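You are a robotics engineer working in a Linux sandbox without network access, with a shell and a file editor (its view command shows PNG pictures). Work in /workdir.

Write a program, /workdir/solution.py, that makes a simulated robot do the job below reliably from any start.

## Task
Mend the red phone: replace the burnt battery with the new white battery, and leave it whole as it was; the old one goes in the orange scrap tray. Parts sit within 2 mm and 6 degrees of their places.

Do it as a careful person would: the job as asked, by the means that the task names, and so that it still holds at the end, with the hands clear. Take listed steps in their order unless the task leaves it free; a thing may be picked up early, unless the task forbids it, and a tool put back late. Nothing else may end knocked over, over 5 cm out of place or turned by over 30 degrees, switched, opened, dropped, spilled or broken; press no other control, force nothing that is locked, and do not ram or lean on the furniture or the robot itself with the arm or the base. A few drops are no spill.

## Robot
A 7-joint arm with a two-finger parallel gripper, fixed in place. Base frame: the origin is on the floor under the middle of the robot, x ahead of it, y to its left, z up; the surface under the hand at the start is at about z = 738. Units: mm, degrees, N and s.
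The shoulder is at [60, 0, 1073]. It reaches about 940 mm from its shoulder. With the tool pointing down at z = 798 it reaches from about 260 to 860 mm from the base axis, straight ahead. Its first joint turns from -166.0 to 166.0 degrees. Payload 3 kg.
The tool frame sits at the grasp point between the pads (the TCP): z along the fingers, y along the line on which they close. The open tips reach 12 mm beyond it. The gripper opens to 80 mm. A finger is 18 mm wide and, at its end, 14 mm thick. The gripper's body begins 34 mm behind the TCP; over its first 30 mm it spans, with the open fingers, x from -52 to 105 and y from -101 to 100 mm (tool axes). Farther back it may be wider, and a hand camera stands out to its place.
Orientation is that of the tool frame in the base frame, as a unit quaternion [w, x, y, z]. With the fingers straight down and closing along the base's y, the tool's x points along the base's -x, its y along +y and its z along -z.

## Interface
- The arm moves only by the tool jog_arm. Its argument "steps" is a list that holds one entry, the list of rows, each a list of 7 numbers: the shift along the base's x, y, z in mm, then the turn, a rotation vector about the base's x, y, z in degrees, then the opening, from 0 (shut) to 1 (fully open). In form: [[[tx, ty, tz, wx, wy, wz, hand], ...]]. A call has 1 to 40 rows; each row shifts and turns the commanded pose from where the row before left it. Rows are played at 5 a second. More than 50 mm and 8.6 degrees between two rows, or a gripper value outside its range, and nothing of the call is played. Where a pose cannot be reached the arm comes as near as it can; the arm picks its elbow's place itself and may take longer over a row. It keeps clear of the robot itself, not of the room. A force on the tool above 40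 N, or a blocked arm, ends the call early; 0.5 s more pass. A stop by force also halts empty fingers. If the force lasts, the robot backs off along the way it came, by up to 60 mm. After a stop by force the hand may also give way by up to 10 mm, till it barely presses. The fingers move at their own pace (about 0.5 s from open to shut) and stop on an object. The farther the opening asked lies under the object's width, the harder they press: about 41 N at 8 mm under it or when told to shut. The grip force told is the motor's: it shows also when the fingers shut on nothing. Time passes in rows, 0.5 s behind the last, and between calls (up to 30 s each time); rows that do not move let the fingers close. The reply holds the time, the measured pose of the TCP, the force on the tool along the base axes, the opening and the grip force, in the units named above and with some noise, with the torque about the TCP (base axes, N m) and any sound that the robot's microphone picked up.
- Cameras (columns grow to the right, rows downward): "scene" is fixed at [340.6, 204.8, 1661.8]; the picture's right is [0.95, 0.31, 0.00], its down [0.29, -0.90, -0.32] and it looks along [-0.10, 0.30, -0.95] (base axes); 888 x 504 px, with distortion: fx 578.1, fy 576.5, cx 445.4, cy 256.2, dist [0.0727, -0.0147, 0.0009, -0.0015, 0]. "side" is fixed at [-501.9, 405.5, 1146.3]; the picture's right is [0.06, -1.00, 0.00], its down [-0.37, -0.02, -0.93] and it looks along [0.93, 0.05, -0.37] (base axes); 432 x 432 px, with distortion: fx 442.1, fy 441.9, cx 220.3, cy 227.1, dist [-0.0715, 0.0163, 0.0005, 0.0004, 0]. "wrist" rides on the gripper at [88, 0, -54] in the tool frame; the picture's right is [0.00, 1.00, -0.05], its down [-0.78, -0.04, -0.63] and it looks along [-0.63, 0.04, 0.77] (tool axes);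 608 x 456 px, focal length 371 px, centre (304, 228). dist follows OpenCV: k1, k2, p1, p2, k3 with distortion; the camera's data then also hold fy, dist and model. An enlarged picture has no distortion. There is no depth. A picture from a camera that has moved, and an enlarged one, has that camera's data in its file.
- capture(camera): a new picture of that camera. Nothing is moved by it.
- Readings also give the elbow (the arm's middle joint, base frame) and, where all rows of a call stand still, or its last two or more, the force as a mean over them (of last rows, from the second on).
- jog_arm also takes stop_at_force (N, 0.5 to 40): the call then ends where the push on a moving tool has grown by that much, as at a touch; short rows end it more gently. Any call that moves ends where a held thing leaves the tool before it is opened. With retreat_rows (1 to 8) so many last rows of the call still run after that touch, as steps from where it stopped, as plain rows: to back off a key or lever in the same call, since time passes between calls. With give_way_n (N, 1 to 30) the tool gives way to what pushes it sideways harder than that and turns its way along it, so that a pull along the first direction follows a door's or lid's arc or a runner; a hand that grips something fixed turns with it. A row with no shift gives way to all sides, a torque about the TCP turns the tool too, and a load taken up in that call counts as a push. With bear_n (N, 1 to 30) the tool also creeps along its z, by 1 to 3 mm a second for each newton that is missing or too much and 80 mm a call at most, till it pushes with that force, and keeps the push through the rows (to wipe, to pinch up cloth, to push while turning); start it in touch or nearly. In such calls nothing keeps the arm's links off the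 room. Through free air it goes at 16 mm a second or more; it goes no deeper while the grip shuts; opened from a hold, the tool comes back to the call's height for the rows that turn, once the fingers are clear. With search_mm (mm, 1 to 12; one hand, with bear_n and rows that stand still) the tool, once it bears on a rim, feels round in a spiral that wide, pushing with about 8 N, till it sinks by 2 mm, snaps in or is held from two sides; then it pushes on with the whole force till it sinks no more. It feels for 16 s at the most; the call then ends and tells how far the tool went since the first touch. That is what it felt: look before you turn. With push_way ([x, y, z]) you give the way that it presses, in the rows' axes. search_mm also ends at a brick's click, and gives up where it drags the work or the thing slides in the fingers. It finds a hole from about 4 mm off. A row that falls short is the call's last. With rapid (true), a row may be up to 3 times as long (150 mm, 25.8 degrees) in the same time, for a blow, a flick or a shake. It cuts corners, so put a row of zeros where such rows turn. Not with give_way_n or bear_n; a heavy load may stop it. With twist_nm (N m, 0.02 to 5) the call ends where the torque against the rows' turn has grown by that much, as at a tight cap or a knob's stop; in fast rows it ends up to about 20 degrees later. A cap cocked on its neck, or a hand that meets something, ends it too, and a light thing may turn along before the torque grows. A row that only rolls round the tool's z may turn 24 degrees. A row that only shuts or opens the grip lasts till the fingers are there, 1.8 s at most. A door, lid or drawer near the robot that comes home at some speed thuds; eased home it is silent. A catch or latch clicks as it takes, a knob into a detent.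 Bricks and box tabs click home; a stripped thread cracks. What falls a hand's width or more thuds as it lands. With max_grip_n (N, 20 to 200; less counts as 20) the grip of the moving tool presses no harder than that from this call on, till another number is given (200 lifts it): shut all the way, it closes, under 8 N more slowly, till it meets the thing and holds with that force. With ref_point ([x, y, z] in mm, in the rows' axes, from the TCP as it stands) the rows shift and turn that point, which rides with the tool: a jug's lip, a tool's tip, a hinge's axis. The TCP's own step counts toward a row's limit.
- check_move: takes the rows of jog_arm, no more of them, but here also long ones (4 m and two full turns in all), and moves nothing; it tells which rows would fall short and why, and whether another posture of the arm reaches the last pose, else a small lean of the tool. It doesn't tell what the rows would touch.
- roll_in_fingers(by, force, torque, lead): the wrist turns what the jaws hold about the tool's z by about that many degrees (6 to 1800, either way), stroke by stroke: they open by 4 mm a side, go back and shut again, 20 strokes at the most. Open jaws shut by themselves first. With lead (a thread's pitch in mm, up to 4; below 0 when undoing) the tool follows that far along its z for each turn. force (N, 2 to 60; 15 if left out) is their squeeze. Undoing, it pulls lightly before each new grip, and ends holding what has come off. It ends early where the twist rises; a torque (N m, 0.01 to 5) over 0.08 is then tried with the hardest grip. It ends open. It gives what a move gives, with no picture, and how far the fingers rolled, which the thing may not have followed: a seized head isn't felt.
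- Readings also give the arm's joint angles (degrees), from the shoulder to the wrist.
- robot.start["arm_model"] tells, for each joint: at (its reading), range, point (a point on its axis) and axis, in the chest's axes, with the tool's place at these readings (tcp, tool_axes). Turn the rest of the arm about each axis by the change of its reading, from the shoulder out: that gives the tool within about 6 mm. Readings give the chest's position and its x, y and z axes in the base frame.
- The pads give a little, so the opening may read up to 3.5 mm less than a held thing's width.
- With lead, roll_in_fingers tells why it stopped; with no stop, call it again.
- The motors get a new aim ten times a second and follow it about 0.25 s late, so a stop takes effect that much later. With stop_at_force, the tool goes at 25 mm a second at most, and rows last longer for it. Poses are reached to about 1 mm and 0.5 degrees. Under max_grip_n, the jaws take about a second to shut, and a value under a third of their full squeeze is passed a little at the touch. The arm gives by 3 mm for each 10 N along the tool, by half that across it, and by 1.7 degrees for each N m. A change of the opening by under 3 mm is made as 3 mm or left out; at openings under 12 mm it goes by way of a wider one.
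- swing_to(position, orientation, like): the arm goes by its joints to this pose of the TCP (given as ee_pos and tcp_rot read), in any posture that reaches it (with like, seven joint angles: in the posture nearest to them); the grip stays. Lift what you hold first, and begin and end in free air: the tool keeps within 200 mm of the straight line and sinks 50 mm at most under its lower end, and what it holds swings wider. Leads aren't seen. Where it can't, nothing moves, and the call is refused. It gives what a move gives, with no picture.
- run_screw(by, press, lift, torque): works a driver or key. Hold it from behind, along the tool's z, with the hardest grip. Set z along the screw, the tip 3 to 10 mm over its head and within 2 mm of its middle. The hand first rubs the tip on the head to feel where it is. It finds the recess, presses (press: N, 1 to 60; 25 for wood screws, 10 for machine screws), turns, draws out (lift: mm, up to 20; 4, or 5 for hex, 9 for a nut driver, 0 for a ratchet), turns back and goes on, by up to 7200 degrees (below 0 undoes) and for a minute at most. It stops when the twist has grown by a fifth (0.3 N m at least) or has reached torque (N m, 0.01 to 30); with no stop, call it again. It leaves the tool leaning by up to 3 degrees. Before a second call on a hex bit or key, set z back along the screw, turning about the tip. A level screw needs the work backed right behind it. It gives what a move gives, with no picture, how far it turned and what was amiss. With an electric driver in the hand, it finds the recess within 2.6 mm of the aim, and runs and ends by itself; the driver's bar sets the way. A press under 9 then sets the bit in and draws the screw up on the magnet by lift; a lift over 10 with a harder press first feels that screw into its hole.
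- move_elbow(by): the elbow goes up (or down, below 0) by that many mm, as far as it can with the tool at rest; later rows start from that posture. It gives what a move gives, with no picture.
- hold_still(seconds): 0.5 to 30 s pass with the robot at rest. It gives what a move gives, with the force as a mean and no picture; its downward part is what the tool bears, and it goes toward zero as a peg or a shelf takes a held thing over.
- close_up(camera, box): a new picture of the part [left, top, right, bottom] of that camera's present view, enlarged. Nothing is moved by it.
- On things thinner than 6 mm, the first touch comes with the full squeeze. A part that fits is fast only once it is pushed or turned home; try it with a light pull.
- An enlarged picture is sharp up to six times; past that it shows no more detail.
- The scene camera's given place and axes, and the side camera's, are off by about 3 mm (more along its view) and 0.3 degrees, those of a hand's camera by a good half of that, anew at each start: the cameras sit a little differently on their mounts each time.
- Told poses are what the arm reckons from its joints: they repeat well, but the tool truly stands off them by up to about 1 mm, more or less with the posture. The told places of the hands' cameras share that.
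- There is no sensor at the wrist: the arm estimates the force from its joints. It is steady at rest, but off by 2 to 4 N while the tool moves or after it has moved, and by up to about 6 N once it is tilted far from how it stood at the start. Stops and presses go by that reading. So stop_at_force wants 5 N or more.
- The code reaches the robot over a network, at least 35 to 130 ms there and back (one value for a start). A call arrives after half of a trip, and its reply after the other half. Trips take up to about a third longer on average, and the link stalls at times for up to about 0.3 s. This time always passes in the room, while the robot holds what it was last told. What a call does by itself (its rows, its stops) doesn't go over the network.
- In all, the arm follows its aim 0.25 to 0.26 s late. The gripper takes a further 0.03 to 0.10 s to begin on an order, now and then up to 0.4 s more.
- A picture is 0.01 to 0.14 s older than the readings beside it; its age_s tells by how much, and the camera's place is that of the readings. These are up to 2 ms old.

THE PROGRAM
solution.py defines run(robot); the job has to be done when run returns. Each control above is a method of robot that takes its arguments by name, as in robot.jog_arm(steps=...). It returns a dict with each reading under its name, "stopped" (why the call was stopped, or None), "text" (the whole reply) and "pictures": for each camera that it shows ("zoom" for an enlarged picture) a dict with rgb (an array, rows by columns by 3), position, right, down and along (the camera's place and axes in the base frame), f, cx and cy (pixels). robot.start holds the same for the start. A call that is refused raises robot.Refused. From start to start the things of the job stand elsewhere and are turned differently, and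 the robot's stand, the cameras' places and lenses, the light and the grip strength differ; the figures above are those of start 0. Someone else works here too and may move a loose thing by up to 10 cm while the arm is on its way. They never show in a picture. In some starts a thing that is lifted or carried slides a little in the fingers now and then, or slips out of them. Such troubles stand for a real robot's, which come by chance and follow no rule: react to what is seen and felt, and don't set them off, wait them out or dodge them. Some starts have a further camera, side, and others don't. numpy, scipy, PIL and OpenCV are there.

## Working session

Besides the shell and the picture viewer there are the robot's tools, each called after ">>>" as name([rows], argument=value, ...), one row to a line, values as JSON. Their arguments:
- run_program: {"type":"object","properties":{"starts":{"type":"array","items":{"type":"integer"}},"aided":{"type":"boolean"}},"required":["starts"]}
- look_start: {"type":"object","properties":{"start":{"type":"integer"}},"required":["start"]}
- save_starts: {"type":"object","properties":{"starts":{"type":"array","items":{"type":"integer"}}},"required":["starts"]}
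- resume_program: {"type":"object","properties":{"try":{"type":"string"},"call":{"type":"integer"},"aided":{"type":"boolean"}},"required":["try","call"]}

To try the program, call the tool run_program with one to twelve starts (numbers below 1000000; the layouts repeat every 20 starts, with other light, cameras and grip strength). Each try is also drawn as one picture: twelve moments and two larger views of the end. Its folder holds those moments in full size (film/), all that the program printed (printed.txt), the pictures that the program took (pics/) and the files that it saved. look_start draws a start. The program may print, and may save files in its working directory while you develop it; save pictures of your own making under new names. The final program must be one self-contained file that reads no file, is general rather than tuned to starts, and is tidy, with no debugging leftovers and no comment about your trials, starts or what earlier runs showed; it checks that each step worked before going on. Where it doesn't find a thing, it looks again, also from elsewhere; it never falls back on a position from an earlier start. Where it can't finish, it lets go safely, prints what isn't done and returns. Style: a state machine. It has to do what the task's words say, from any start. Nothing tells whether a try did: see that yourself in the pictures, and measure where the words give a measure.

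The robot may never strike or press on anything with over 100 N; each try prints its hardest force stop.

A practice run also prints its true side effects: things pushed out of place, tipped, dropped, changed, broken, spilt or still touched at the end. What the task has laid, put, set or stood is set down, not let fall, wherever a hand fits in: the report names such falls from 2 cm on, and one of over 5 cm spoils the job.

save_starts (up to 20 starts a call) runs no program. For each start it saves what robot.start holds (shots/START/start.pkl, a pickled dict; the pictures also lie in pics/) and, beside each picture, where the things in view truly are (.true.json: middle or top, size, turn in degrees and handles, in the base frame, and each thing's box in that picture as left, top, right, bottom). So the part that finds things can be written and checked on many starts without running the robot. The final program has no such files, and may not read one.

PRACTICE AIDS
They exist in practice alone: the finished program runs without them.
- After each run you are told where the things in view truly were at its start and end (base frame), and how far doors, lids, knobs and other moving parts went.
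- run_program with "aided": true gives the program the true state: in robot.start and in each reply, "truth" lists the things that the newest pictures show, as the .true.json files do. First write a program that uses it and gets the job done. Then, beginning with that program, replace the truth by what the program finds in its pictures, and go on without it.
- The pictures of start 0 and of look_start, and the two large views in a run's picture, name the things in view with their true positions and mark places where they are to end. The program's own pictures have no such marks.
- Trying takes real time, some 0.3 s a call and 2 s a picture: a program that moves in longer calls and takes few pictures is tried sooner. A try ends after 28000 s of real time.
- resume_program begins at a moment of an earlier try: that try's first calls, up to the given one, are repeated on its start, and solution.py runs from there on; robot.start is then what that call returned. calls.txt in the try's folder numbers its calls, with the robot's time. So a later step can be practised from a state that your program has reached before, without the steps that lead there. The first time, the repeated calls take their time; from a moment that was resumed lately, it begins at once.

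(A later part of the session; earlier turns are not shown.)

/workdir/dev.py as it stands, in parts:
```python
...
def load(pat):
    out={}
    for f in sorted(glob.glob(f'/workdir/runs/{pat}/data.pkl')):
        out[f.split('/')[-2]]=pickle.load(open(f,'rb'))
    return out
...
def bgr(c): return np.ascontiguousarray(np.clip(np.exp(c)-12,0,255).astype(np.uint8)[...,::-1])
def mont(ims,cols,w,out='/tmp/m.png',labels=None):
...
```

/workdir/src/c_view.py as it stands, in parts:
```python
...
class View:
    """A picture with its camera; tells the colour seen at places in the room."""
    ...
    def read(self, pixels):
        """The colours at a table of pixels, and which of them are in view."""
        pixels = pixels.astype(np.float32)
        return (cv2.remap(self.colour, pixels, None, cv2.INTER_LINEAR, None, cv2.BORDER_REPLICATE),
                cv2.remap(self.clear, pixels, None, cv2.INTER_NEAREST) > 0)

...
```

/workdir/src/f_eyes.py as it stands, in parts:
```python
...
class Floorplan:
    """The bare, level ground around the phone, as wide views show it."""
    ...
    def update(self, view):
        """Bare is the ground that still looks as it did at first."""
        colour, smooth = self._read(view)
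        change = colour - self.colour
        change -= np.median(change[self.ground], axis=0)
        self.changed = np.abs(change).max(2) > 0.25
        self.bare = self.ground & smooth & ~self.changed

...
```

```bash
cd /workdir && cut -c1-200 runs/047_start169/log.txt | head -170
```

```text
recover white battery
   1 430.1  [-34.2 -13.2  38.3][36.7 -1.2 -0.2] F [0.3 1.2 0.4] w 0.0 2.1 J42,-3,80   
begin_job white battery
search white battery
   2 433.3  [-12.4 -60.8 282.3][88.  25.1  3.2] F [-1.  -0.4 -0.1] w 79.8 0.1 J32,13,28   
   3 PIC 0 T[-29.6 -57.4 -15.7][1.1 0.  0. ] tilt 20 
   spot tray [0.8] [174.    9.   -7.7][6. 0. 0.] 0.1s
   fit tray 0.97 [180.6  15.   -7.7][7.1 0.  0. ] s 0.988 0.0s
   spot battery [1.0, 0.7] [-28.  -58.  -20.5][0. 0. 0.] 1.2s
locate white battery
   4 439.0  [-27.7 -57.8  20.4][179.8   0.1  -0.1] F [-0.7 -0.2  0.6] w 79.8 0.1 J40,21,-48   
   5 PIC 1 T[-29.6 -57.4 -15.7][1.1 0.  0. ] tilt 20 
   6 440.6  [-28.1 -92.7  19.6][179.7   0.1  -0.1] F [0.3 0.6 1.5] w 79.8 0.1 J36,21,-45   
   7 PIC 2 T[-29.6 -57.4 -15.7][1.1 0.  0. ] tilt 20 
   sight battery 0.89 [-28.9 -58.9 -23.3][ 0.3 -0.1 19.8] s 1.035 2.0s
   lies_badly True [-28.9 -58.9 -23.3][-179.7    0.   -17.9] open 49.5 slant 0.7 depth -11.8 cost 834 0.0s
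make_room white battery
drag white battery
   way_out [ 84.6 -24.1   0. ] 0.1s
   8 444.3  [-29.1 -59.1  20.1][-179.8    0.2    0.2] F [ 0.3  0.  -0.5] w 38.1 0.0 J40,21,-48   
   9 450.2  [-29.5 -58.5 -20. ][-179.8    0.2    0.2] F [0.3 0.  1.7] w 0.0 30.2 J45,19,-47  stopped in row 26: touch; the commanded pose now l 
   10 451.4  [-29.6 -58.2 -20.1][-179.8    0.     0.1] F [ 0.1 -1.1  5.2] w 0.0 31.2 J45,19,-47   
   11 460.0  [ 39.8 -77.5 -30.2][-180.    -0.    -0.1] F [-2.1  2.7  7.1] w 0.0 31.0 J41,18,-50   
   12 462.7  [ 55.  -82.2 -30.1][-179.9   -0.     0. ] F [-2.8  1.7  7.3] w 0.0 31.2 J40,18,-51   
   13 464.7  [ 55.9 -83.2  18.9][-179.9    0.     0.1] F [-0.8  0.  -0.1] w 0.0 30.7 J33,22,-53   
locate white battery
   14 466.0  [ 55.4 -82.8  11.4][-179.9    0.     0.1] F [-0.3  0.4  0.8] w 80.1 0.0 J34,22,-52   
   15 PIC 3 T[ 45.7 -80.6 -29.7][-0.9  0.   0. ] tilt 0 
   16 467.6  [  55.7 -117.8   11.3][-179.9    0.     0.1] F [ 0.  -0.9  1.3] w 80.1 0.1 J30,22,-50   
   17 PIC 4 T[ 45.7 -80.6 -29.7][-0.9  0.   0. ] tilt 0 
   sight battery 0.70 [ 46.5 -81.1 -29.8][-1.3 -0.  -0.3] s 1.035 6.8s
   lies_badly False [ 46.5 -81.1 -29.8][178.7   0.    0. ] open 49.5 slant 0.0 depth -5.7 cost 946 0.0s
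grip white battery
   18 476.0  [ 46.6 -81.2  10.9][178.4   0.2   0.1] F [ 0.8 -1.   0.7] w 52.1 0.0 J35,21,-50   
   19 479.1  [ 46.8 -80.  -24.1][178.4   0.2   0.1] F [ 0.7 -1.   1.7] w 49.0 0.0 J39,19,-49  stopped in row 11: touch; the commanded pose now l 
TROUBLE the hand met something
white battery, grip: the hand met something
recover white battery
   20 480.9  [ 46.8 -80.7  12. ][178.4   0.2   0.1] F [ 0.2 -0.2 -0.1] w 49.0 0.2 J35,22,-50   
begin_job white battery
locate white battery
   21 482.4  [ 46.8 -80.7  11.9][178.4   0.2   0.1] F [ 0.1 -0.1 -0.2] w 80.1 0.0 J35,22,-50   
   22 PIC 5 T[ 45.7 -80.6 -29.7][-0.9  0.   0. ] tilt 0 
   23 484.0  [  45.7 -115.5   11.9][178.4   0.2   0.1] F [0.8 1.3 1.1] w 80.1 0.1 J31,22,-48   
   24 PIC 6 T[ 45.7 -80.6 -29.7][-0.9  0.   0. ] tilt 0 
   sight battery 0.60 [ 46.4 -81.4 -29.6][-1.3 -0.2 -0.9] s 1.035 7.0s
   lies_badly True [ 36.  -81.1 -29.6][178.7   0.    0. ] open 49.5 slant 0.0 depth -5.5 cost 970 0.0s
make_room white battery
begin_job black inner cover
   25 492.7  [  45.3 -115.7   31.6][178.4   0.2   0.1] F [-0.1  0.1 -0.3] w 80.1 0.1 J28,24,-49   
   26 496.8  [-13.2 -60.7 281.5][87.9 25.3  2.8] F [-1.1 -1.   0.1] w 80.1 0.2 J32,17,29   
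   27 PIC 7 T[ 159.7 -114.9  -26.7][-14.9   0.    0. ] tilt 0 
   spot tray [0.78] [174.   12.   -7.7][6. 0. 0.] 0.1s
   fit tray 0.97 [180.6  14.8  -7.7][7. 0. 0.] s 0.989 0.0s
locate black inner cover
   28 500.9  [ 161.2 -114.2   13.7][164.8   0.    0. ] F [-0.7 -0.4  1.1] w 80.1 0.0 J26,18,-49   
   29 PIC 8 T[ 159.7 -114.9  -26.7][-14.9   0.    0. ] tilt 0 
   30 502.5  [ 151.5 -148.    13.5][164.8   0.2   0. ] F [-0.5 -0.3  0.6] w 80.1 0.1 J23,18,-47   
   31 PIC 9 T[ 159.7 -114.9  -26.7][-14.9   0.    0. ] tilt 0 
   sight cover 0.89 [ 160.9 -115.1  -26.7][-15.1  -0.1  -0.2] s 1.035 0.2s
   lies_badly False [ 160.9 -115.1  -26.7][164.9   0.    0. ] open 57.3 slant 0.0 depth 9.0 cost 26 0.0s
grip black inner cover
   32 504.3  [ 161.1 -114.7   13.2][164.8   0.2   0. ] F [-0.7 -0.5  1.7] w 59.1 0.0 J26,18,-49   
   33 507.1  [ 160.8 -114.8  -22.4][164.8   0.2   0. ] F [-0.2 -0.2  1.3] w 59.1 0.0 J31,15,-46   
   34 508.4  [ 160.7 -115.   -22.5][164.8   0.2   0. ] F [ 0.1 -0.2  1.4] w 59.1 0.1 J31,15,-46   
   35 512.0  [ 160.6 -114.5  -32.7][164.8   0.2   0. ] F [0.6 0.1 1.1] w 59.1 0.1 J33,14,-46   
   36 513.5  [ 160.5 -114.4  -32.7][164.8   0.2   0. ] F [0.8 0.2 1.1] w 48.6 19.1 J33,14,-46   
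   37 514.5  [ 160.8 -114.3  -32.7][164.8   0.2   0. ] F [ 0.7 -0.2  0.5] w 48.6 31.2 J33,14,-46   
lift black inner cover
   38 517.9  [ 161.4 -114.9  -16.5][164.8   0.    0. ] F [ 0.2 -0.7 -0.6] w 48.6 30.5 J30,15,-47   
   39 PIC 10 T[ 161.2 -115.   -10.7][-14.9   0.    0. ] tilt 0 
   check_hold [-0.6  0.   5.9][-179.7   -0.1   -0.1] True 1.0s
   40 520.7  [ 161.1 -114.6   14.2][164.8   0.    0. ] F [ 0.  -1.1 -0.3] w 48.6 30.9 J26,18,-49   
park black inner cover
   41 522.6  [ 184.1 -116.3   13.8][164.8   0.2   0. ] F [-1.5 -0.4  1.8] w 48.6 31.3 J25,18,-51   
   42 PIC 11 T[ 183.8 -116.7   19.3][-14.9   0.    0. ] tilt 0 
   check_hold [-0.5  0.1  5.7][-180.     0.1   -0.1] True 1.0s
   43 524.9  [ 184.1 -116.3   13.8][164.8   0.    0. ] F [-1.5 -0.4  1.8] w 48.6 31.0 J25,18,-51   
   44 529.9  [ 184.3 -116.2  -32.4][164.8   0.    0. ] F [-1.9 -1.5  1.1] w 48.6 31.1 J32,14,-48  stopped in row 21: touch; the commanded pose now l 
   45 531.1  [ 184.1 -115.9  -32.5][164.8   0.    0. ] F [-2.2 -2.3  6.5] w 48.6 31.4 J32,14,-48   
   lay black inner cover 1.2 0.0s
   46 532.3  [ 184.1 -115.9  -32.5][164.8   0.    0. ] F [-1.7 -1.9  1.4] w 48.6 31.1 J32,14,-48   
   47 533.6  [ 184.1 -115.9  -32.5][164.8   0.    0. ] F [-1.6 -1.7  1.1] w 57.4 0.0 J32,14,-48   
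   48 535.2  [ 184.1 -116.2  -20.9][164.8   0.    0. ] F [-1.5 -1.3 -0.8] w 57.4 0.1 J30,15,-49   
begin_job white battery
locate white battery
   49 536.9  [ 184.2 -116.4   11.9][164.8   0.    0. ] F [-0.2 -0.6 -0.6] w 57.4 0.1 J26,18,-51   
   50 539.0  [ 46.4 -80.8  11.8][178.4   0.2  -0.2] F [-0.9 -1.  -1. ] w 79.4 0.0 J35,22,-50   
   51 PIC 12 T[ 45.7 -80.6 -29.7][-0.9  0.   0. ] tilt 0 
   52 540.3  [ 46.6 -80.8  11.7][178.4   0.2  -0.2] F [-1.  -1.  -0.9] w 79.4 0.1 J35,22,-50   
   53 541.8  [  45.9 -115.8   11.5][178.4   0.2  -0.2] F [0.1 0.1 0.8] w 79.4 0.0 J31,22,-47   
   54 PIC 13 T[ 45.7 -80.6 -29.7][-0.9  0.   0. ] tilt 0 
   sight battery 0.78 [ 46.6 -81.2 -29.8][-1.4 -0.1 -0.4] s 1.035 6.5s
   lies_badly True [ 46.6 -81.2 -29.8][178.6   0.    0. ] open 49.5 slant 0.0 depth -5.8 cost 946 0.0s
make_room white battery
drag white battery
   way_out [40.  -0.6  0. ] 0.1s
   55 550.0  [ 47.  -80.8  12.3][178.5   0.2   0.2] F [-0.5  0.8  1.3] w 37.4 0.1 J35,22,-50   
   56 555.1  [ 46.7 -80.7 -30.2][178.5   0.1  -0. ] F [-1.2 -0.7  1.4] w 0.0 31.6 J40,19,-48  stopped in row 22: touch; the commanded pose now l 
   57 556.4  [ 46.6 -80.4 -30.3][178.5   0.1  -0. ] F [-1.5 -1.6  5.4] w 0.0 30.8 J40,19,-48   
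   58 562.2  [ 85.3 -80.5 -29.9][178.5  -0.   -0.1] F [-2.9  1.1  9.4] w 0.0 30.7 J39,19,-51   
   59 564.2  [ 86.7 -81.6  16.9][178.5   0.1  -0. ] F [-0.6 -0.6 -1.3] w 0.0 31.4 J32,23,-53   
locate white battery
   60 565.5  [ 86.6 -81.3  11.2][178.5   0.1  -0.2] F [-1.  -0.8  0.4] w 79.8 0.1 J33,22,-53   
   61 PIC 14 T[ 83.9 -81.2 -29.7][-0.9  0.   0. ] tilt 0 
   62 567.1  [  85.8 -116.4   11.7][178.5   0.1  -0.2] F [ 0.2  0.6 -0.1] w 79.8 0.1 J29,23,-51   
   63 PIC 15 T[ 83.9 -81.2 -29.7][-0.9  0.   0. ] tilt 0 
   sight battery 0.77 [ 84.8 -81.5 -30.2][-1.3  0.2 -0.3] s 1.035 8.8s
   lies_badly False [ 84.8 -81.5 -30.2][178.7   0.    0. ] open 49.5 slant 0.0 depth -6.2 cost 633 0.0s
grip white battery
   64 577.6  [ 84.9 -81.   11.4][178.5   0.1   0.2] F [-1.3 -1.4  0.2] w 51.8 0.1 J33,22,-53   
   65 580.7  [ 85.1 -81.3 -25.1][178.5   0.2   0.1] F [ 0.2 -1.1  1.4] w 49.0 0.1 J38,20,-51  stopped in row 11: touch; the commanded pose now l 
TROUBLE the hand met something
white battery, grip: the hand met something
recover white battery
   66 582.5  [ 85.3 -81.4  12.4][178.5   0.1   0.2] F [-0.4 -0.3  0. ] w 49.0 0.1 J33,23,-53   
begin_job white battery
locate white battery
   67 587.7  [ 85.2 -81.1  12.1][19.   0.1  0.3] F [-0.2  1.3  0.4] w 79.8 0.0 J31,-7,85   
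   68 PIC 16 T[ 83.9 -81.2 -29.7][-0.9  0.   0. ] tilt 0 
   69 589.2  [  96.6 -113.9   12.2][19.   0.1  0.3] F [0.2 0.7 0.4] w 79.8 0.1 J27,-7,85   
   70 PIC 17 T[ 83.9 -81.2 -29.7][-0.9  0.   0. ] tilt 0 
   sight battery 0.82 [ 85.2 -81.5 -30.1][-1.3 -0.4  0.7] s 1.035 0.1s
   lies_badly True [105.9 -82.  -30.1][-1.3  0.   0. ] open 49.5 slant 0.0 depth -4.4 cost 675 0.0s
make_room white battery
begin_job red back cover
   71 591.0  [  96.7 -113.8   31.8][19.   0.1  0.3] F [0.7 0.3 0.2] w 79.8 0.0 J24,-7,86   
   72 594.6  [-13.4 -60.7 281.7][88.2 25.1  3.1] F [-0.9 -0.8 -0.7] w 79.8 0.0 J31,8,26   
   73 PIC 18 T[   8.2 -129.5  -23.7][-10.9   0.    0. ] tilt 0 
   spot tray [0.8] [174.   12.   -7.7][6. 0. 0.] 0.1s
   fit tray 0.97 [180.4  14.8  -7.7][7. 0. 0.] s 0.988 0.0s
locate red back cover
   74 598.8  [   8.1 -121.7   16.3][164.9  -0.1   0.2] F [-1.2 -0.2  1.3] w 79.8 0.1 J30,14,-37   
   75 PIC 19 T[   8.2 -129.5  -23.7][-10.9   0.    0. ] tilt 0 
   76 600.4  [  -0.4 -155.    16.4][164.9  -0.1   0.2] F [-0.1  0.1  1.4] w 79.8 0.0 J28,15,-34   
   77 PIC 20 T[   8.2 -129.5  -23.7][-10.9   0.    0. ] tilt 0 
   sight cover 0.98 [   8.3 -129.5  -24. ][-11.3   0.2   0.1] s 1.035 0.1s
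   lies_badly False [   8.3 -129.5  -24. ][168.7   0.    0. ] open 66.2 slant 0.0 depth 11.7 cost 26 0.0s
grip red back cover
   78 602.0  [   8.5 -129.2   16. ][168.5  -0.1   0.2] F [-0.7 -0.4  0.9] w 66.5 0.2 J30,15,-40   
   79 604.8  [   7.9 -129.   -20.4][168.5  -0.1   0.1] F [-0.6  0.7  1.5] w 66.5 0.0 J35,13,-38   
   80 606.0  [   7.9 -129.   -20.2][168.5  -0.1   0.1] F [-0.6  0.6  1.4] w 66.5 0.1 J35,13,-38   
   81 607.3  [   7.9 -129.   -20.2][168.5  -0.1   0.1] F [-0.5  0.7  1.4] w 66.5 0.0 J35,13,-38   
   82 608.5  [   9.2 -129.9  -20.1][168.5  -0.1   0.1] F [-0.6  1.1  1.1] w 66.5 0.1 J34,13,-38   
   83 609.7  [   8.1 -130.1  -20.1][168.5  -0.1   0.1] F [-0.2  0.9  0.8] w 66.5 0.0 J35,13,-38   
   84 611.0  [   7.9 -129.1  -20.1][168.5  -0.1   0.2] F [-0.4  0.3  0.9] w 66.5 0.2 J35,13,-38   
   85 615.2  [   7.9 -129.4  -32.5][168.5  -0.1   0.1] F [-0.8  0.5  1.9] w 66.5 0.1 J36,13,-37   
   86 616.7  [   7.9 -129.4  -32.5][168.5  -0.1   0.1] F [-0.8  0.4  1.9] w 57.7 19.1 J36,13,-37   
   87 617.7  [   7.9 -129.4  -32.5][168.5  -0.1   0.1] F [-0.8  0.4  1.8] w 57.7 31.5 J36,13,-37   
lift red back cover
   88 621.1  [   8.1 -129.1  -16.5][168.5  -0.1   0.1] F [ 0.   0.1 -0.4] w 57.7 31.5 J34,14,-38   
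   89 PIC 21 T[   8.2 -129.5   -7.7][-10.9   0.    0. ] tilt 0 
   check_hold [-0.3 -0.1  8.4][-179.9   -0.2   -0. ] True 0.4s
   90 623.3  [   8.  -129.3   15.1][168.5  -0.1   0.1] F [ 0.9 -0.5 -1.5] w 57.7 30.9 J30,16,-39   
park red back cover
TROUBLE there is no free place for it
red back cover, park: there is no free place for it
recover red back cover
   91 631.5  [   8.4 -129.6  -32.6][168.5  -0.1   0.1] F [-0.1 -0.2  2.3] w 57.7 31.1 J36,13,-37  stopped in row 34: touch; the commanded pose now l 
   92 632.8  [   8.5 -129.6  -32.6][168.5  -0.1   0.1] F [-0.1 -0.2  2.3] w 66.5 0.1 J36,13,-37   
   93 634.6  [   8.2 -129.1  -17.1][168.5  -0.1   0.1] F [-0.3  0.5  0. ] w 66.5 0.0 J34,14,-38   
   94 636.2  [   8.4 -129.7   12.2][168.5  -0.1   0.1] F [ 0.3  0.6 -0.2] w 66.5 0.0 J30,16,-39   
begin_job red back cover
   95 637.6  [   8.4 -129.3   31.9][168.5  -0.1   0.1] F [ 0.7  0.  -0.2] w 66.5 0.0 J28,17,-39   
   96 641.6  [-12.8 -61.2 281.5][88.2 25.1  3. ] F [-1.1 -2.3 -1.1] w 79.4 0.1 J31,10,27   
   97 PIC 22 T[   8.2 -129.5  -23.7][-10.9   0.    0. ] tilt 0 
   spot tray [0.8] [174.   12.   -7.7][6. 0. 0.] 0.1s
   fit tray 0.97 [180.8  15.   -7.7][7. 0. 0.] s 0.988 0.0s
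locate red back cover
   98 645.8  [   8.8 -129.3   16. ][168.4   0.    0.3] F [0.  0.  0.7] w 79.4 0.1 J30,17,-38   
```

View /workdir/runs/047_start169/film.png

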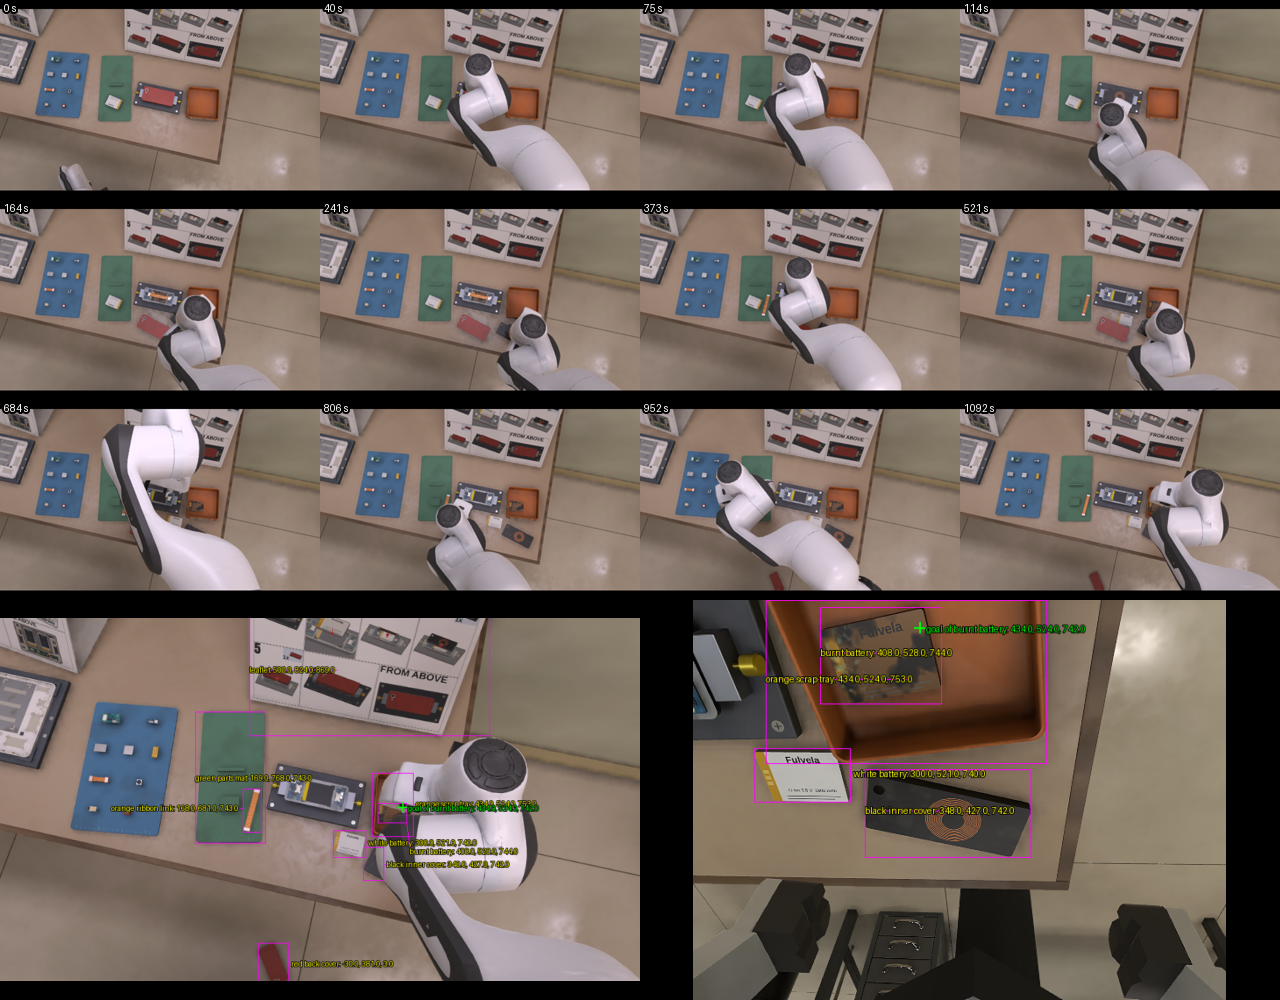

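```bash
cd /workdir && cut -c1-190 runs/047_start169/log.txt | sed -n '170,300p'
```

```text
   98 645.8  [   8.8 -129.3   16. ][168.4   0.    0.3] F [0.  0.  0.7] w 79.4 0.1 J30,17,-38   
   99 PIC 23 T[ -14.1 -149.6  -23.7][-10.9   0.    0. ] tilt 0 
   100 647.3  [   1.5 -163.6   16.1][168.4   0.    0.3] F [ 1.1 -1.5 -0.2] w 79.4 0.2 J27,18,-35   
   101 PIC 24 T[ -14.1 -149.6  -23.7][-10.9   0.    0. ] tilt 0 
   sight cover 0.97 [ -13.3 -149.9  -23.9][-10.9   0.    0.1] s 1.035 0.1s
   lies_badly False [ -52.  -142.5  -23.9][169.1   0.    0. ] open 66.2 slant 0.0 depth 11.8 cost 143 0.0s
grip red back cover
   102 649.1  [ -51.8 -142.3   15.8][168.9  -0.2   0.2] F [ 0.4 -0.9 -0.1] w 66.5 0.0 J32,18,-32   
   103 651.9  [ -52.1 -142.5  -19.6][168.8  -0.1   0.2] F [0.7 0.1 1.8] w 66.5 0.0 J37,14,-32   
   104 653.1  [ -52.  -142.5  -19.5][168.8  -0.1   0.2] F [0.6 0.1 1.8] w 66.5 0.1 J37,14,-32   
   105 657.4  [ -51.5 -141.6  -32.7][168.8  -0.1   0.2] F [ 0.4 -0.4  1.4] w 66.5 0.0 J39,14,-32   
   106 658.6  [ -51.7 -141.6  -32.5][168.8  -0.1   0.2] F [ 0.5 -0.4  1.5] w 57.7 19.3 J39,14,-32   
   107 659.6  [ -51.6 -141.7  -32.5][168.8  -0.1   0.2] F [ 0.6 -0.5  1.5] w 57.7 31.5 J39,14,-32   
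lift red back cover
   108 663.1  [ -52.  -142.3  -16.5][168.8  -0.1   0.2] F [ 0.5 -0.9 -0.4] w 57.7 31.4 J36,15,-32   
   109 PIC 25 T[ -14.1 -149.6   -7.7][-10.9   0.    0. ] tilt 0 
   check_hold [-39.6   0.3   8.6][179.7   0.    0.4] False 0.5s
   110 665.4  [ -51.9 -142.6   14.2][168.8  -0.1   0.2] F [ 0.2 -0.7 -0.8] w 57.7 31.1 J32,17,-33   
park red back cover
TROUBLE there is no free place for it
red back cover, park: there is no free place for it
recover red back cover
   111 673.7  [ -52.7 -142.   -32.6][168.9  -0.2   0.2] F [0.8 0.6 1.3] w 57.7 31.3 J39,14,-31  stopped in row 34: touch; the commanded pose now l 
   112 674.9  [ -51.5 -142.1  -32.5][168.9  -0.2   0.2] F [-0.1  0.7  0.8] w 66.5 0.1 J39,14,-31   
   113 676.7  [ -51.3 -142.1  -17.2][168.8  -0.1   0.2] F [ 0.   0.2 -0.6] w 66.5 0.1 J37,15,-32   
   114 678.4  [ -51.7 -142.3   11.5][168.8  -0.1   0.2] F [0.3 0.8 0.8] w 66.5 0.0 J33,17,-33   
begin_job red back cover
   115 679.8  [ -52.3 -142.    31.8][168.8  -0.1   0.2] F [ 0.1  0.1 -0.2] w 66.5 0.1 J30,18,-33   
   116 683.7  [-13.  -60.8 281.7][87.9 25.   3. ] F [-0.9 -0.2 -1. ] w 79.4 0.1 J31,10,27   
   117 PIC 26 T[ -14.1 -149.6  -23.7][-10.9   0.    0. ] tilt 0 
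   spot tray [0.8] [174.    9.   -7.7][6. 0. 0.] 0.1s
   fit tray 0.97 [180.4  15.   -7.7][7.1 0.  0. ] s 0.987 0.0s
locate red back cover
   118 687.8  [ -14.1 -149.9   16.4][168.3   0.1  -0.1] F [1.7 1.1 0.8] w 79.4 0.1 J29,17,-35   
   119 PIC 27 T[ -14.1 -149.6  -23.7][-10.9   0.    0. ] tilt 0 
   120 689.4  [ -20.5 -183.7   16.3][168.3   0.1  -0.1] F [ 1.3 -0.5  0.4] w 79.4 0.2 J26,17,-32   
   121 PIC 28 T[ -14.1 -149.6  -23.7][-10.9   0.    0. ] tilt 0 
   sight cover 0.96 [ -13.7 -149.8  -24.1][-11.4   0.2   0.3] s 1.035 0.1s
   lies_badly False [ -52.2 -142.   -24.1][168.6   0.    0. ] open 66.2 slant 0.0 depth 11.6 cost 143 0.0s
grip red back cover
   122 691.2  [ -51.8 -141.7   15.5][168.3   0.1  -0.1] F [-0.4 -1.4  0.4] w 66.5 0.0 J32,17,-32   
   123 694.0  [ -51.8 -141.9  -20.3][168.3   0.1  -0.1] F [-0.3 -0.1  1.3] w 66.5 0.1 J37,15,-30   
   124 695.3  [ -51.9 -142.   -20.3][168.3   0.1  -0.1] F [-0.2 -0.2  1.3] w 66.5 0.1 J37,15,-30   
   125 699.5  [ -52.1 -141.5  -32.5][168.3   0.1  -0.1] F [-0.9 -0.1  0.8] w 66.5 0.1 J39,13,-31   
   126 701.0  [ -52.2 -141.6  -32.5][168.3   0.1  -0.1] F [-0.8 -0.2  0.7] w 57.7 19.2 J39,13,-31   
   127 702.0  [ -52.2 -141.6  -32.5][168.3   0.1  -0.1] F [-0.9 -0.1  0.7] w 57.4 38.6 J39,13,-31   
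lift red back cover
   128 705.4  [ -52.2 -141.2  -16.5][168.3   0.1  -0.1] F [-0.6  0.4 -0.8] w 57.4 38.6 J36,14,-31   
   129 PIC 29 T[ -13.4 -148.9   -7.7][-11.9   0.    0. ] tilt 0 
   check_hold [-40.   -0.    8.4][179.8   0.3   0.1] False 0.5s
   130 707.7  [ -52.3 -142.    14.5][168.3   0.1  -0.1] F [ 0.5  0.3 -0.9] w 57.4 38.9 J32,16,-32   
park red back cover
TROUBLE there is no free place for it
red back cover, park: there is no free place for it
recover red back cover
   131 716.0  [ -52.7 -141.1  -32.4][168.3   0.1  -0.1] F [ 0.7 -0.3  0.9] w 57.4 39.0 J39,14,-31  stopped in row 34: touch; the commanded pose now l 
   132 717.2  [ -52.5 -141.7  -32.5][168.3   0.1  -0.1] F [0.4 0.1 0.7] w 66.5 0.0 J39,14,-30   
   133 719.0  [ -51.8 -141.8  -17. ][168.3   0.1  -0.1] F [ 0.3 -0.7 -0.5] w 66.5 0.0 J37,15,-31   
   134 720.7  [ -51.6 -141.4   12.4][168.3  -0.1  -0.1] F [-0.5 -1.2  0.8] w 66.5 0.0 J33,16,-32   
begin_job red back cover
   135 722.1  [ -51.7 -141.8   32.4][168.3  -0.1  -0.1] F [-0.3 -0.2 -0.4] w 66.5 0.0 J30,18,-33   
   136 726.0  [-13.1 -61.  282.1][88.  25.2  2.8] F [-0.8 -0.8 -0.9] w 80.1 0.0 J32,10,27   
   137 PIC 30 T[ -14.8 -148.9  -23.7][-11.9   0.    0. ] tilt 0 
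   spot tray [0.78] [174.   12.   -7.7][6. 0. 0.] 0.1s
   fit tray 0.97 [180.6  14.9  -7.7][7. 0. 0.] s 0.989 0.0s
locate red back cover
   138 730.1  [ -13.4 -148.8   15.9][167.8   0.2   0.1] F [-1.  -0.3  0.2] w 80.1 0.1 J29,16,-35   
   139 PIC 31 T[ -14.8 -148.9  -23.7][-11.9   0.    0. ] tilt 0 
   140 731.7  [ -20.9 -182.9   16. ][167.8   0.2   0.1] F [-0.3  0.4 -0.8] w 80.1 0.1 J26,17,-31   
   141 PIC 32 T[ -14.8 -148.9  -23.7][-11.9   0.    0. ] tilt 0 
   sight cover 0.85 [ -13.7 -149.4  -23.9][-11.9   0.1   0.5] s 1.035 0.1s
   lies_badly False [ -52.2 -141.3  -23.9][168.1   0.    0. ] open 66.2 slant 0.0 depth 11.8 cost 137 0.0s
grip red back cover
   142 733.5  [ -52.2 -140.6   16.2][167.8   0.2   0.1] F [ 0.1 -1.3 -0.1] w 66.1 0.1 J32,17,-32   
   143 736.4  [ -51.7 -140.4  -20. ][167.8   0.2   0.1] F [ 0.8 -0.6  1.2] w 66.1 0.0 J37,15,-30   
   144 737.6  [ -51.8 -140.4  -19.8][167.8   0.2   0.1] F [ 0.7 -0.8  1.3] w 66.1 0.0 J37,15,-30   
   145 739.0  [ -52.5 -141.6  -19.8][167.8   0.2   0.1] F [ 1.2 -0.9  0.7] w 66.1 0.1 J37,15,-30   
   146 743.2  [ -53.2 -141.5  -32.4][167.9   0.2   0.1] F [ 0.6 -0.4  0.5] w 66.1 0.1 J39,14,-30   
   147 744.7  [ -52.8 -141.3  -32.4][168.3   0.2   0.1] F [0.7 0.  0.2] w 57.7 19.5 J39,14,-31   
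   148 745.9  [ -52.9 -141.2  -32.4][168.3   0.2   0.1] F [ 0.6 -0.1  0.2] w 57.4 38.7 J39,14,-31   
lift red back cover
   149 749.3  [ -52.7 -141.5  -16.4][168.3   0.2   0.1] F [ 0.8  0.1 -0.8] w 57.4 38.6 J37,14,-31   
   150 PIC 33 T[ -14.1 -149.6   -7.7][-11.9   0.    0. ] tilt 0 
   check_hold [-40.6   0.2   8.5][179.8   0.4   0.4] False 0.5s
   151 751.6  [ -52.1 -141.3   15. ][168.3   0.2   0.1] F [-0.2  0.2 -0.6] w 57.4 39.1 J32,16,-32   
park red back cover
TROUBLE there is no free place for it
red back cover, park: there is no free place for it
recover red back cover
   152 759.9  [ -53.  -141.3  -32.5][168.3   0.2   0.1] F [-0.5  0.   1. ] w 57.4 38.6 J39,14,-30  stopped in row 34: touch; the commanded pose now l 
   153 761.1  [ -53.  -141.3  -32.5][168.3   0.2   0.1] F [-0.4  0.1  0.7] w 66.5 0.0 J39,14,-30   
   154 763.0  [ -52.4 -141.4  -17.3][168.3   0.2   0.1] F [-0.9 -0.5  0.1] w 66.5 0.0 J37,15,-31   
   155 764.6  [ -52.4 -142.1   11.7][168.3   0.2   0.1] F [ 0.5  0.  -0.9] w 66.5 0.0 J33,17,-32   
begin_job red back cover
   156 766.0  [ -52.  -141.8   32.3][168.3   0.2   0.1] F [-0.5 -0.3 -0.4] w 66.5 0.0 J30,18,-33   
   157 769.9  [-13.2 -60.5 281.3][88.3 25.2  2.9] F [-1.  -1.   0.1] w 80.1 0.2 J32,10,27   
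   158 PIC 34 T[ -14.8 -148.9  -23.7][-11.9   0.    0. ] tilt 0 
   spot tray [0.8] [174.   12.   -7.7][6. 0. 0.] 0.1s
   fit tray 0.97 [180.6  14.4  -7.7][7. 0. 0.] s 0.989 0.0s
locate red back cover
   159 774.0  [ -13.  -149.3   16.2][167.9  -0.    0.2] F [-1.7 -0.8  0.6] w 80.1 0.0 J29,17,-35   
   160 PIC 35 T[ -14.8 -148.9  -23.7][-11.9   0.    0. ] tilt 0 
   161 775.6  [ -20.5 -183.6   16.2][167.9  -0.    0.2] F [1.3 0.7 1.1] w 80.1 0.0 J26,17,-32   
   162 PIC 36 T[ -14.8 -148.9  -23.7][-11.9   0.    0. ] tilt 0 
   sight cover 0.95 [ -14.1 -149.2  -24.1][-11.8   0.2   0.3] s 1.035 0.1s
   lies_badly False [ -52.6 -141.1  -24.1][168.2   0.    0. ] open 66.2 slant 0.0 depth 11.6 cost 137 0.0s
grip red back cover
   163 777.4  [ -52.7 -140.6   15.9][167.9   0.1   0.1] F [-0.5 -0.7  0.6] w 66.1 0.0 J32,17,-32   
   164 780.2  [ -52.  -140.8  -20. ][167.9   0.1   0.1] F [0.8 0.7 1.2] w 66.1 0.1 J37,15,-30   
   165 781.5  [ -52.1 -140.8  -19.8][167.9   0.1   0.1] F [0.8 0.6 1.2] w 66.1 0.1 J37,15,-30   
   166 782.7  [ -52.1 -140.8  -19.8][167.9   0.1   0.1] F [0.9 0.7 1.2] w 66.1 0.2 J37,15,-30   
   167 784.0  [ -53.3 -141.1  -19.9][167.9   0.1   0.1] F [1.2 0.5 1.2] w 66.1 0.1 J37,15,-30   
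   168 785.2  [ -52.2 -140.9  -19.9][167.9   0.1   0.1] F [1.1 0.8 0.9] w 66.1 0.0 J37,15,-30   
   169 789.4  [ -52.7 -140.7  -32.9][167.9   0.1   0.1] F [-0.1  0.4  2. ] w 66.1 0.0 J39,14,-30   
   170 790.9  [ -52.6 -140.6  -32.7][167.9   0.1   0.1] F [-0.1  0.4  2. ] w 57.7 18.8 J39,14,-30   
   171 792.1  [ -52.6 -140.6  -32.7][167.9   0.1   0.1] F [-0.1  0.5  2. ] w 57.4 39.3 J39,14,-30   
lift red back cover
   172 795.5  [ -52.5 -141.   -16.8][167.9   0.1   0.1] F [ 0.2 -0.1  0.2] w 57.4 38.8 J37,15,-30   
   173 PIC 37 T[ -14.8 -148.9   -7.7][-11.9   0.    0. ] tilt 0 
   check_hold [-40.    0.4   9.1][179.9   0.2   0.3] False 0.5s
   174 797.8  [ -52.1 -141.3   13.6][167.9   0.1   0.1] F [-0.2 -1.1  0.5] w 57.4 38.8 J33,17,-31   
park red back cover
TROUBLE there is no free place for it
red back cover, park: there is no free place for it
recover red back cover
   175 806.2  [ -53.2 -140.6  -32.9][167.9   0.1   0.1] F [ 0.1 -2.1  0.7] w 57.4 38.5 J39,14,-31  stopped in row 35: touch; the commanded pose now l 
   176 807.4  [ -53.  -141.1  -33. ][167.9   0.1   0.1] F [ 0.3 -1.6  0. ] w 66.5 0.1 J39,14,-31   
   177 809.3  [ -52.3 -141.3  -16.8][167.9   0.1   0.1] F [ 0.3 -1.3 -1.5] w 66.5 0.0 J37,15,-31   
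   178 810.9  [ -53.1 -140.8   12. ][167.9  -0.1   0.1] F [-0.1 -0.7  0.5] w 66.5 0.1 J33,16,-32   
begin_job red back cover
   179 812.3  [ -52.5 -140.8   32. ][167.9   0.1   0.1] F [ 0.4 -0.1 -0.4] w 66.5 0.0 J30,18,-33   
```

```bash
cd /workdir && cat > /tmp/a.py <<'EOF'
from dev import *
S=pickle.load(open('runs/046_start169/state223.pkl','rb'))
v=View.__new__(View); vars(v).update(S['first'])
fp=Floorplan(v,S['bench'])
a=bgr(fp.colour); b=a.copy(); b[~fp.ground]//=3; b[fp.mat,1]=255
mont([bgr(v.colour),a,b],3,560)
print(fp.back)
EOF
python3 -c "exec(open('/tmp/a.py').read())"
```

```text
174.0
```

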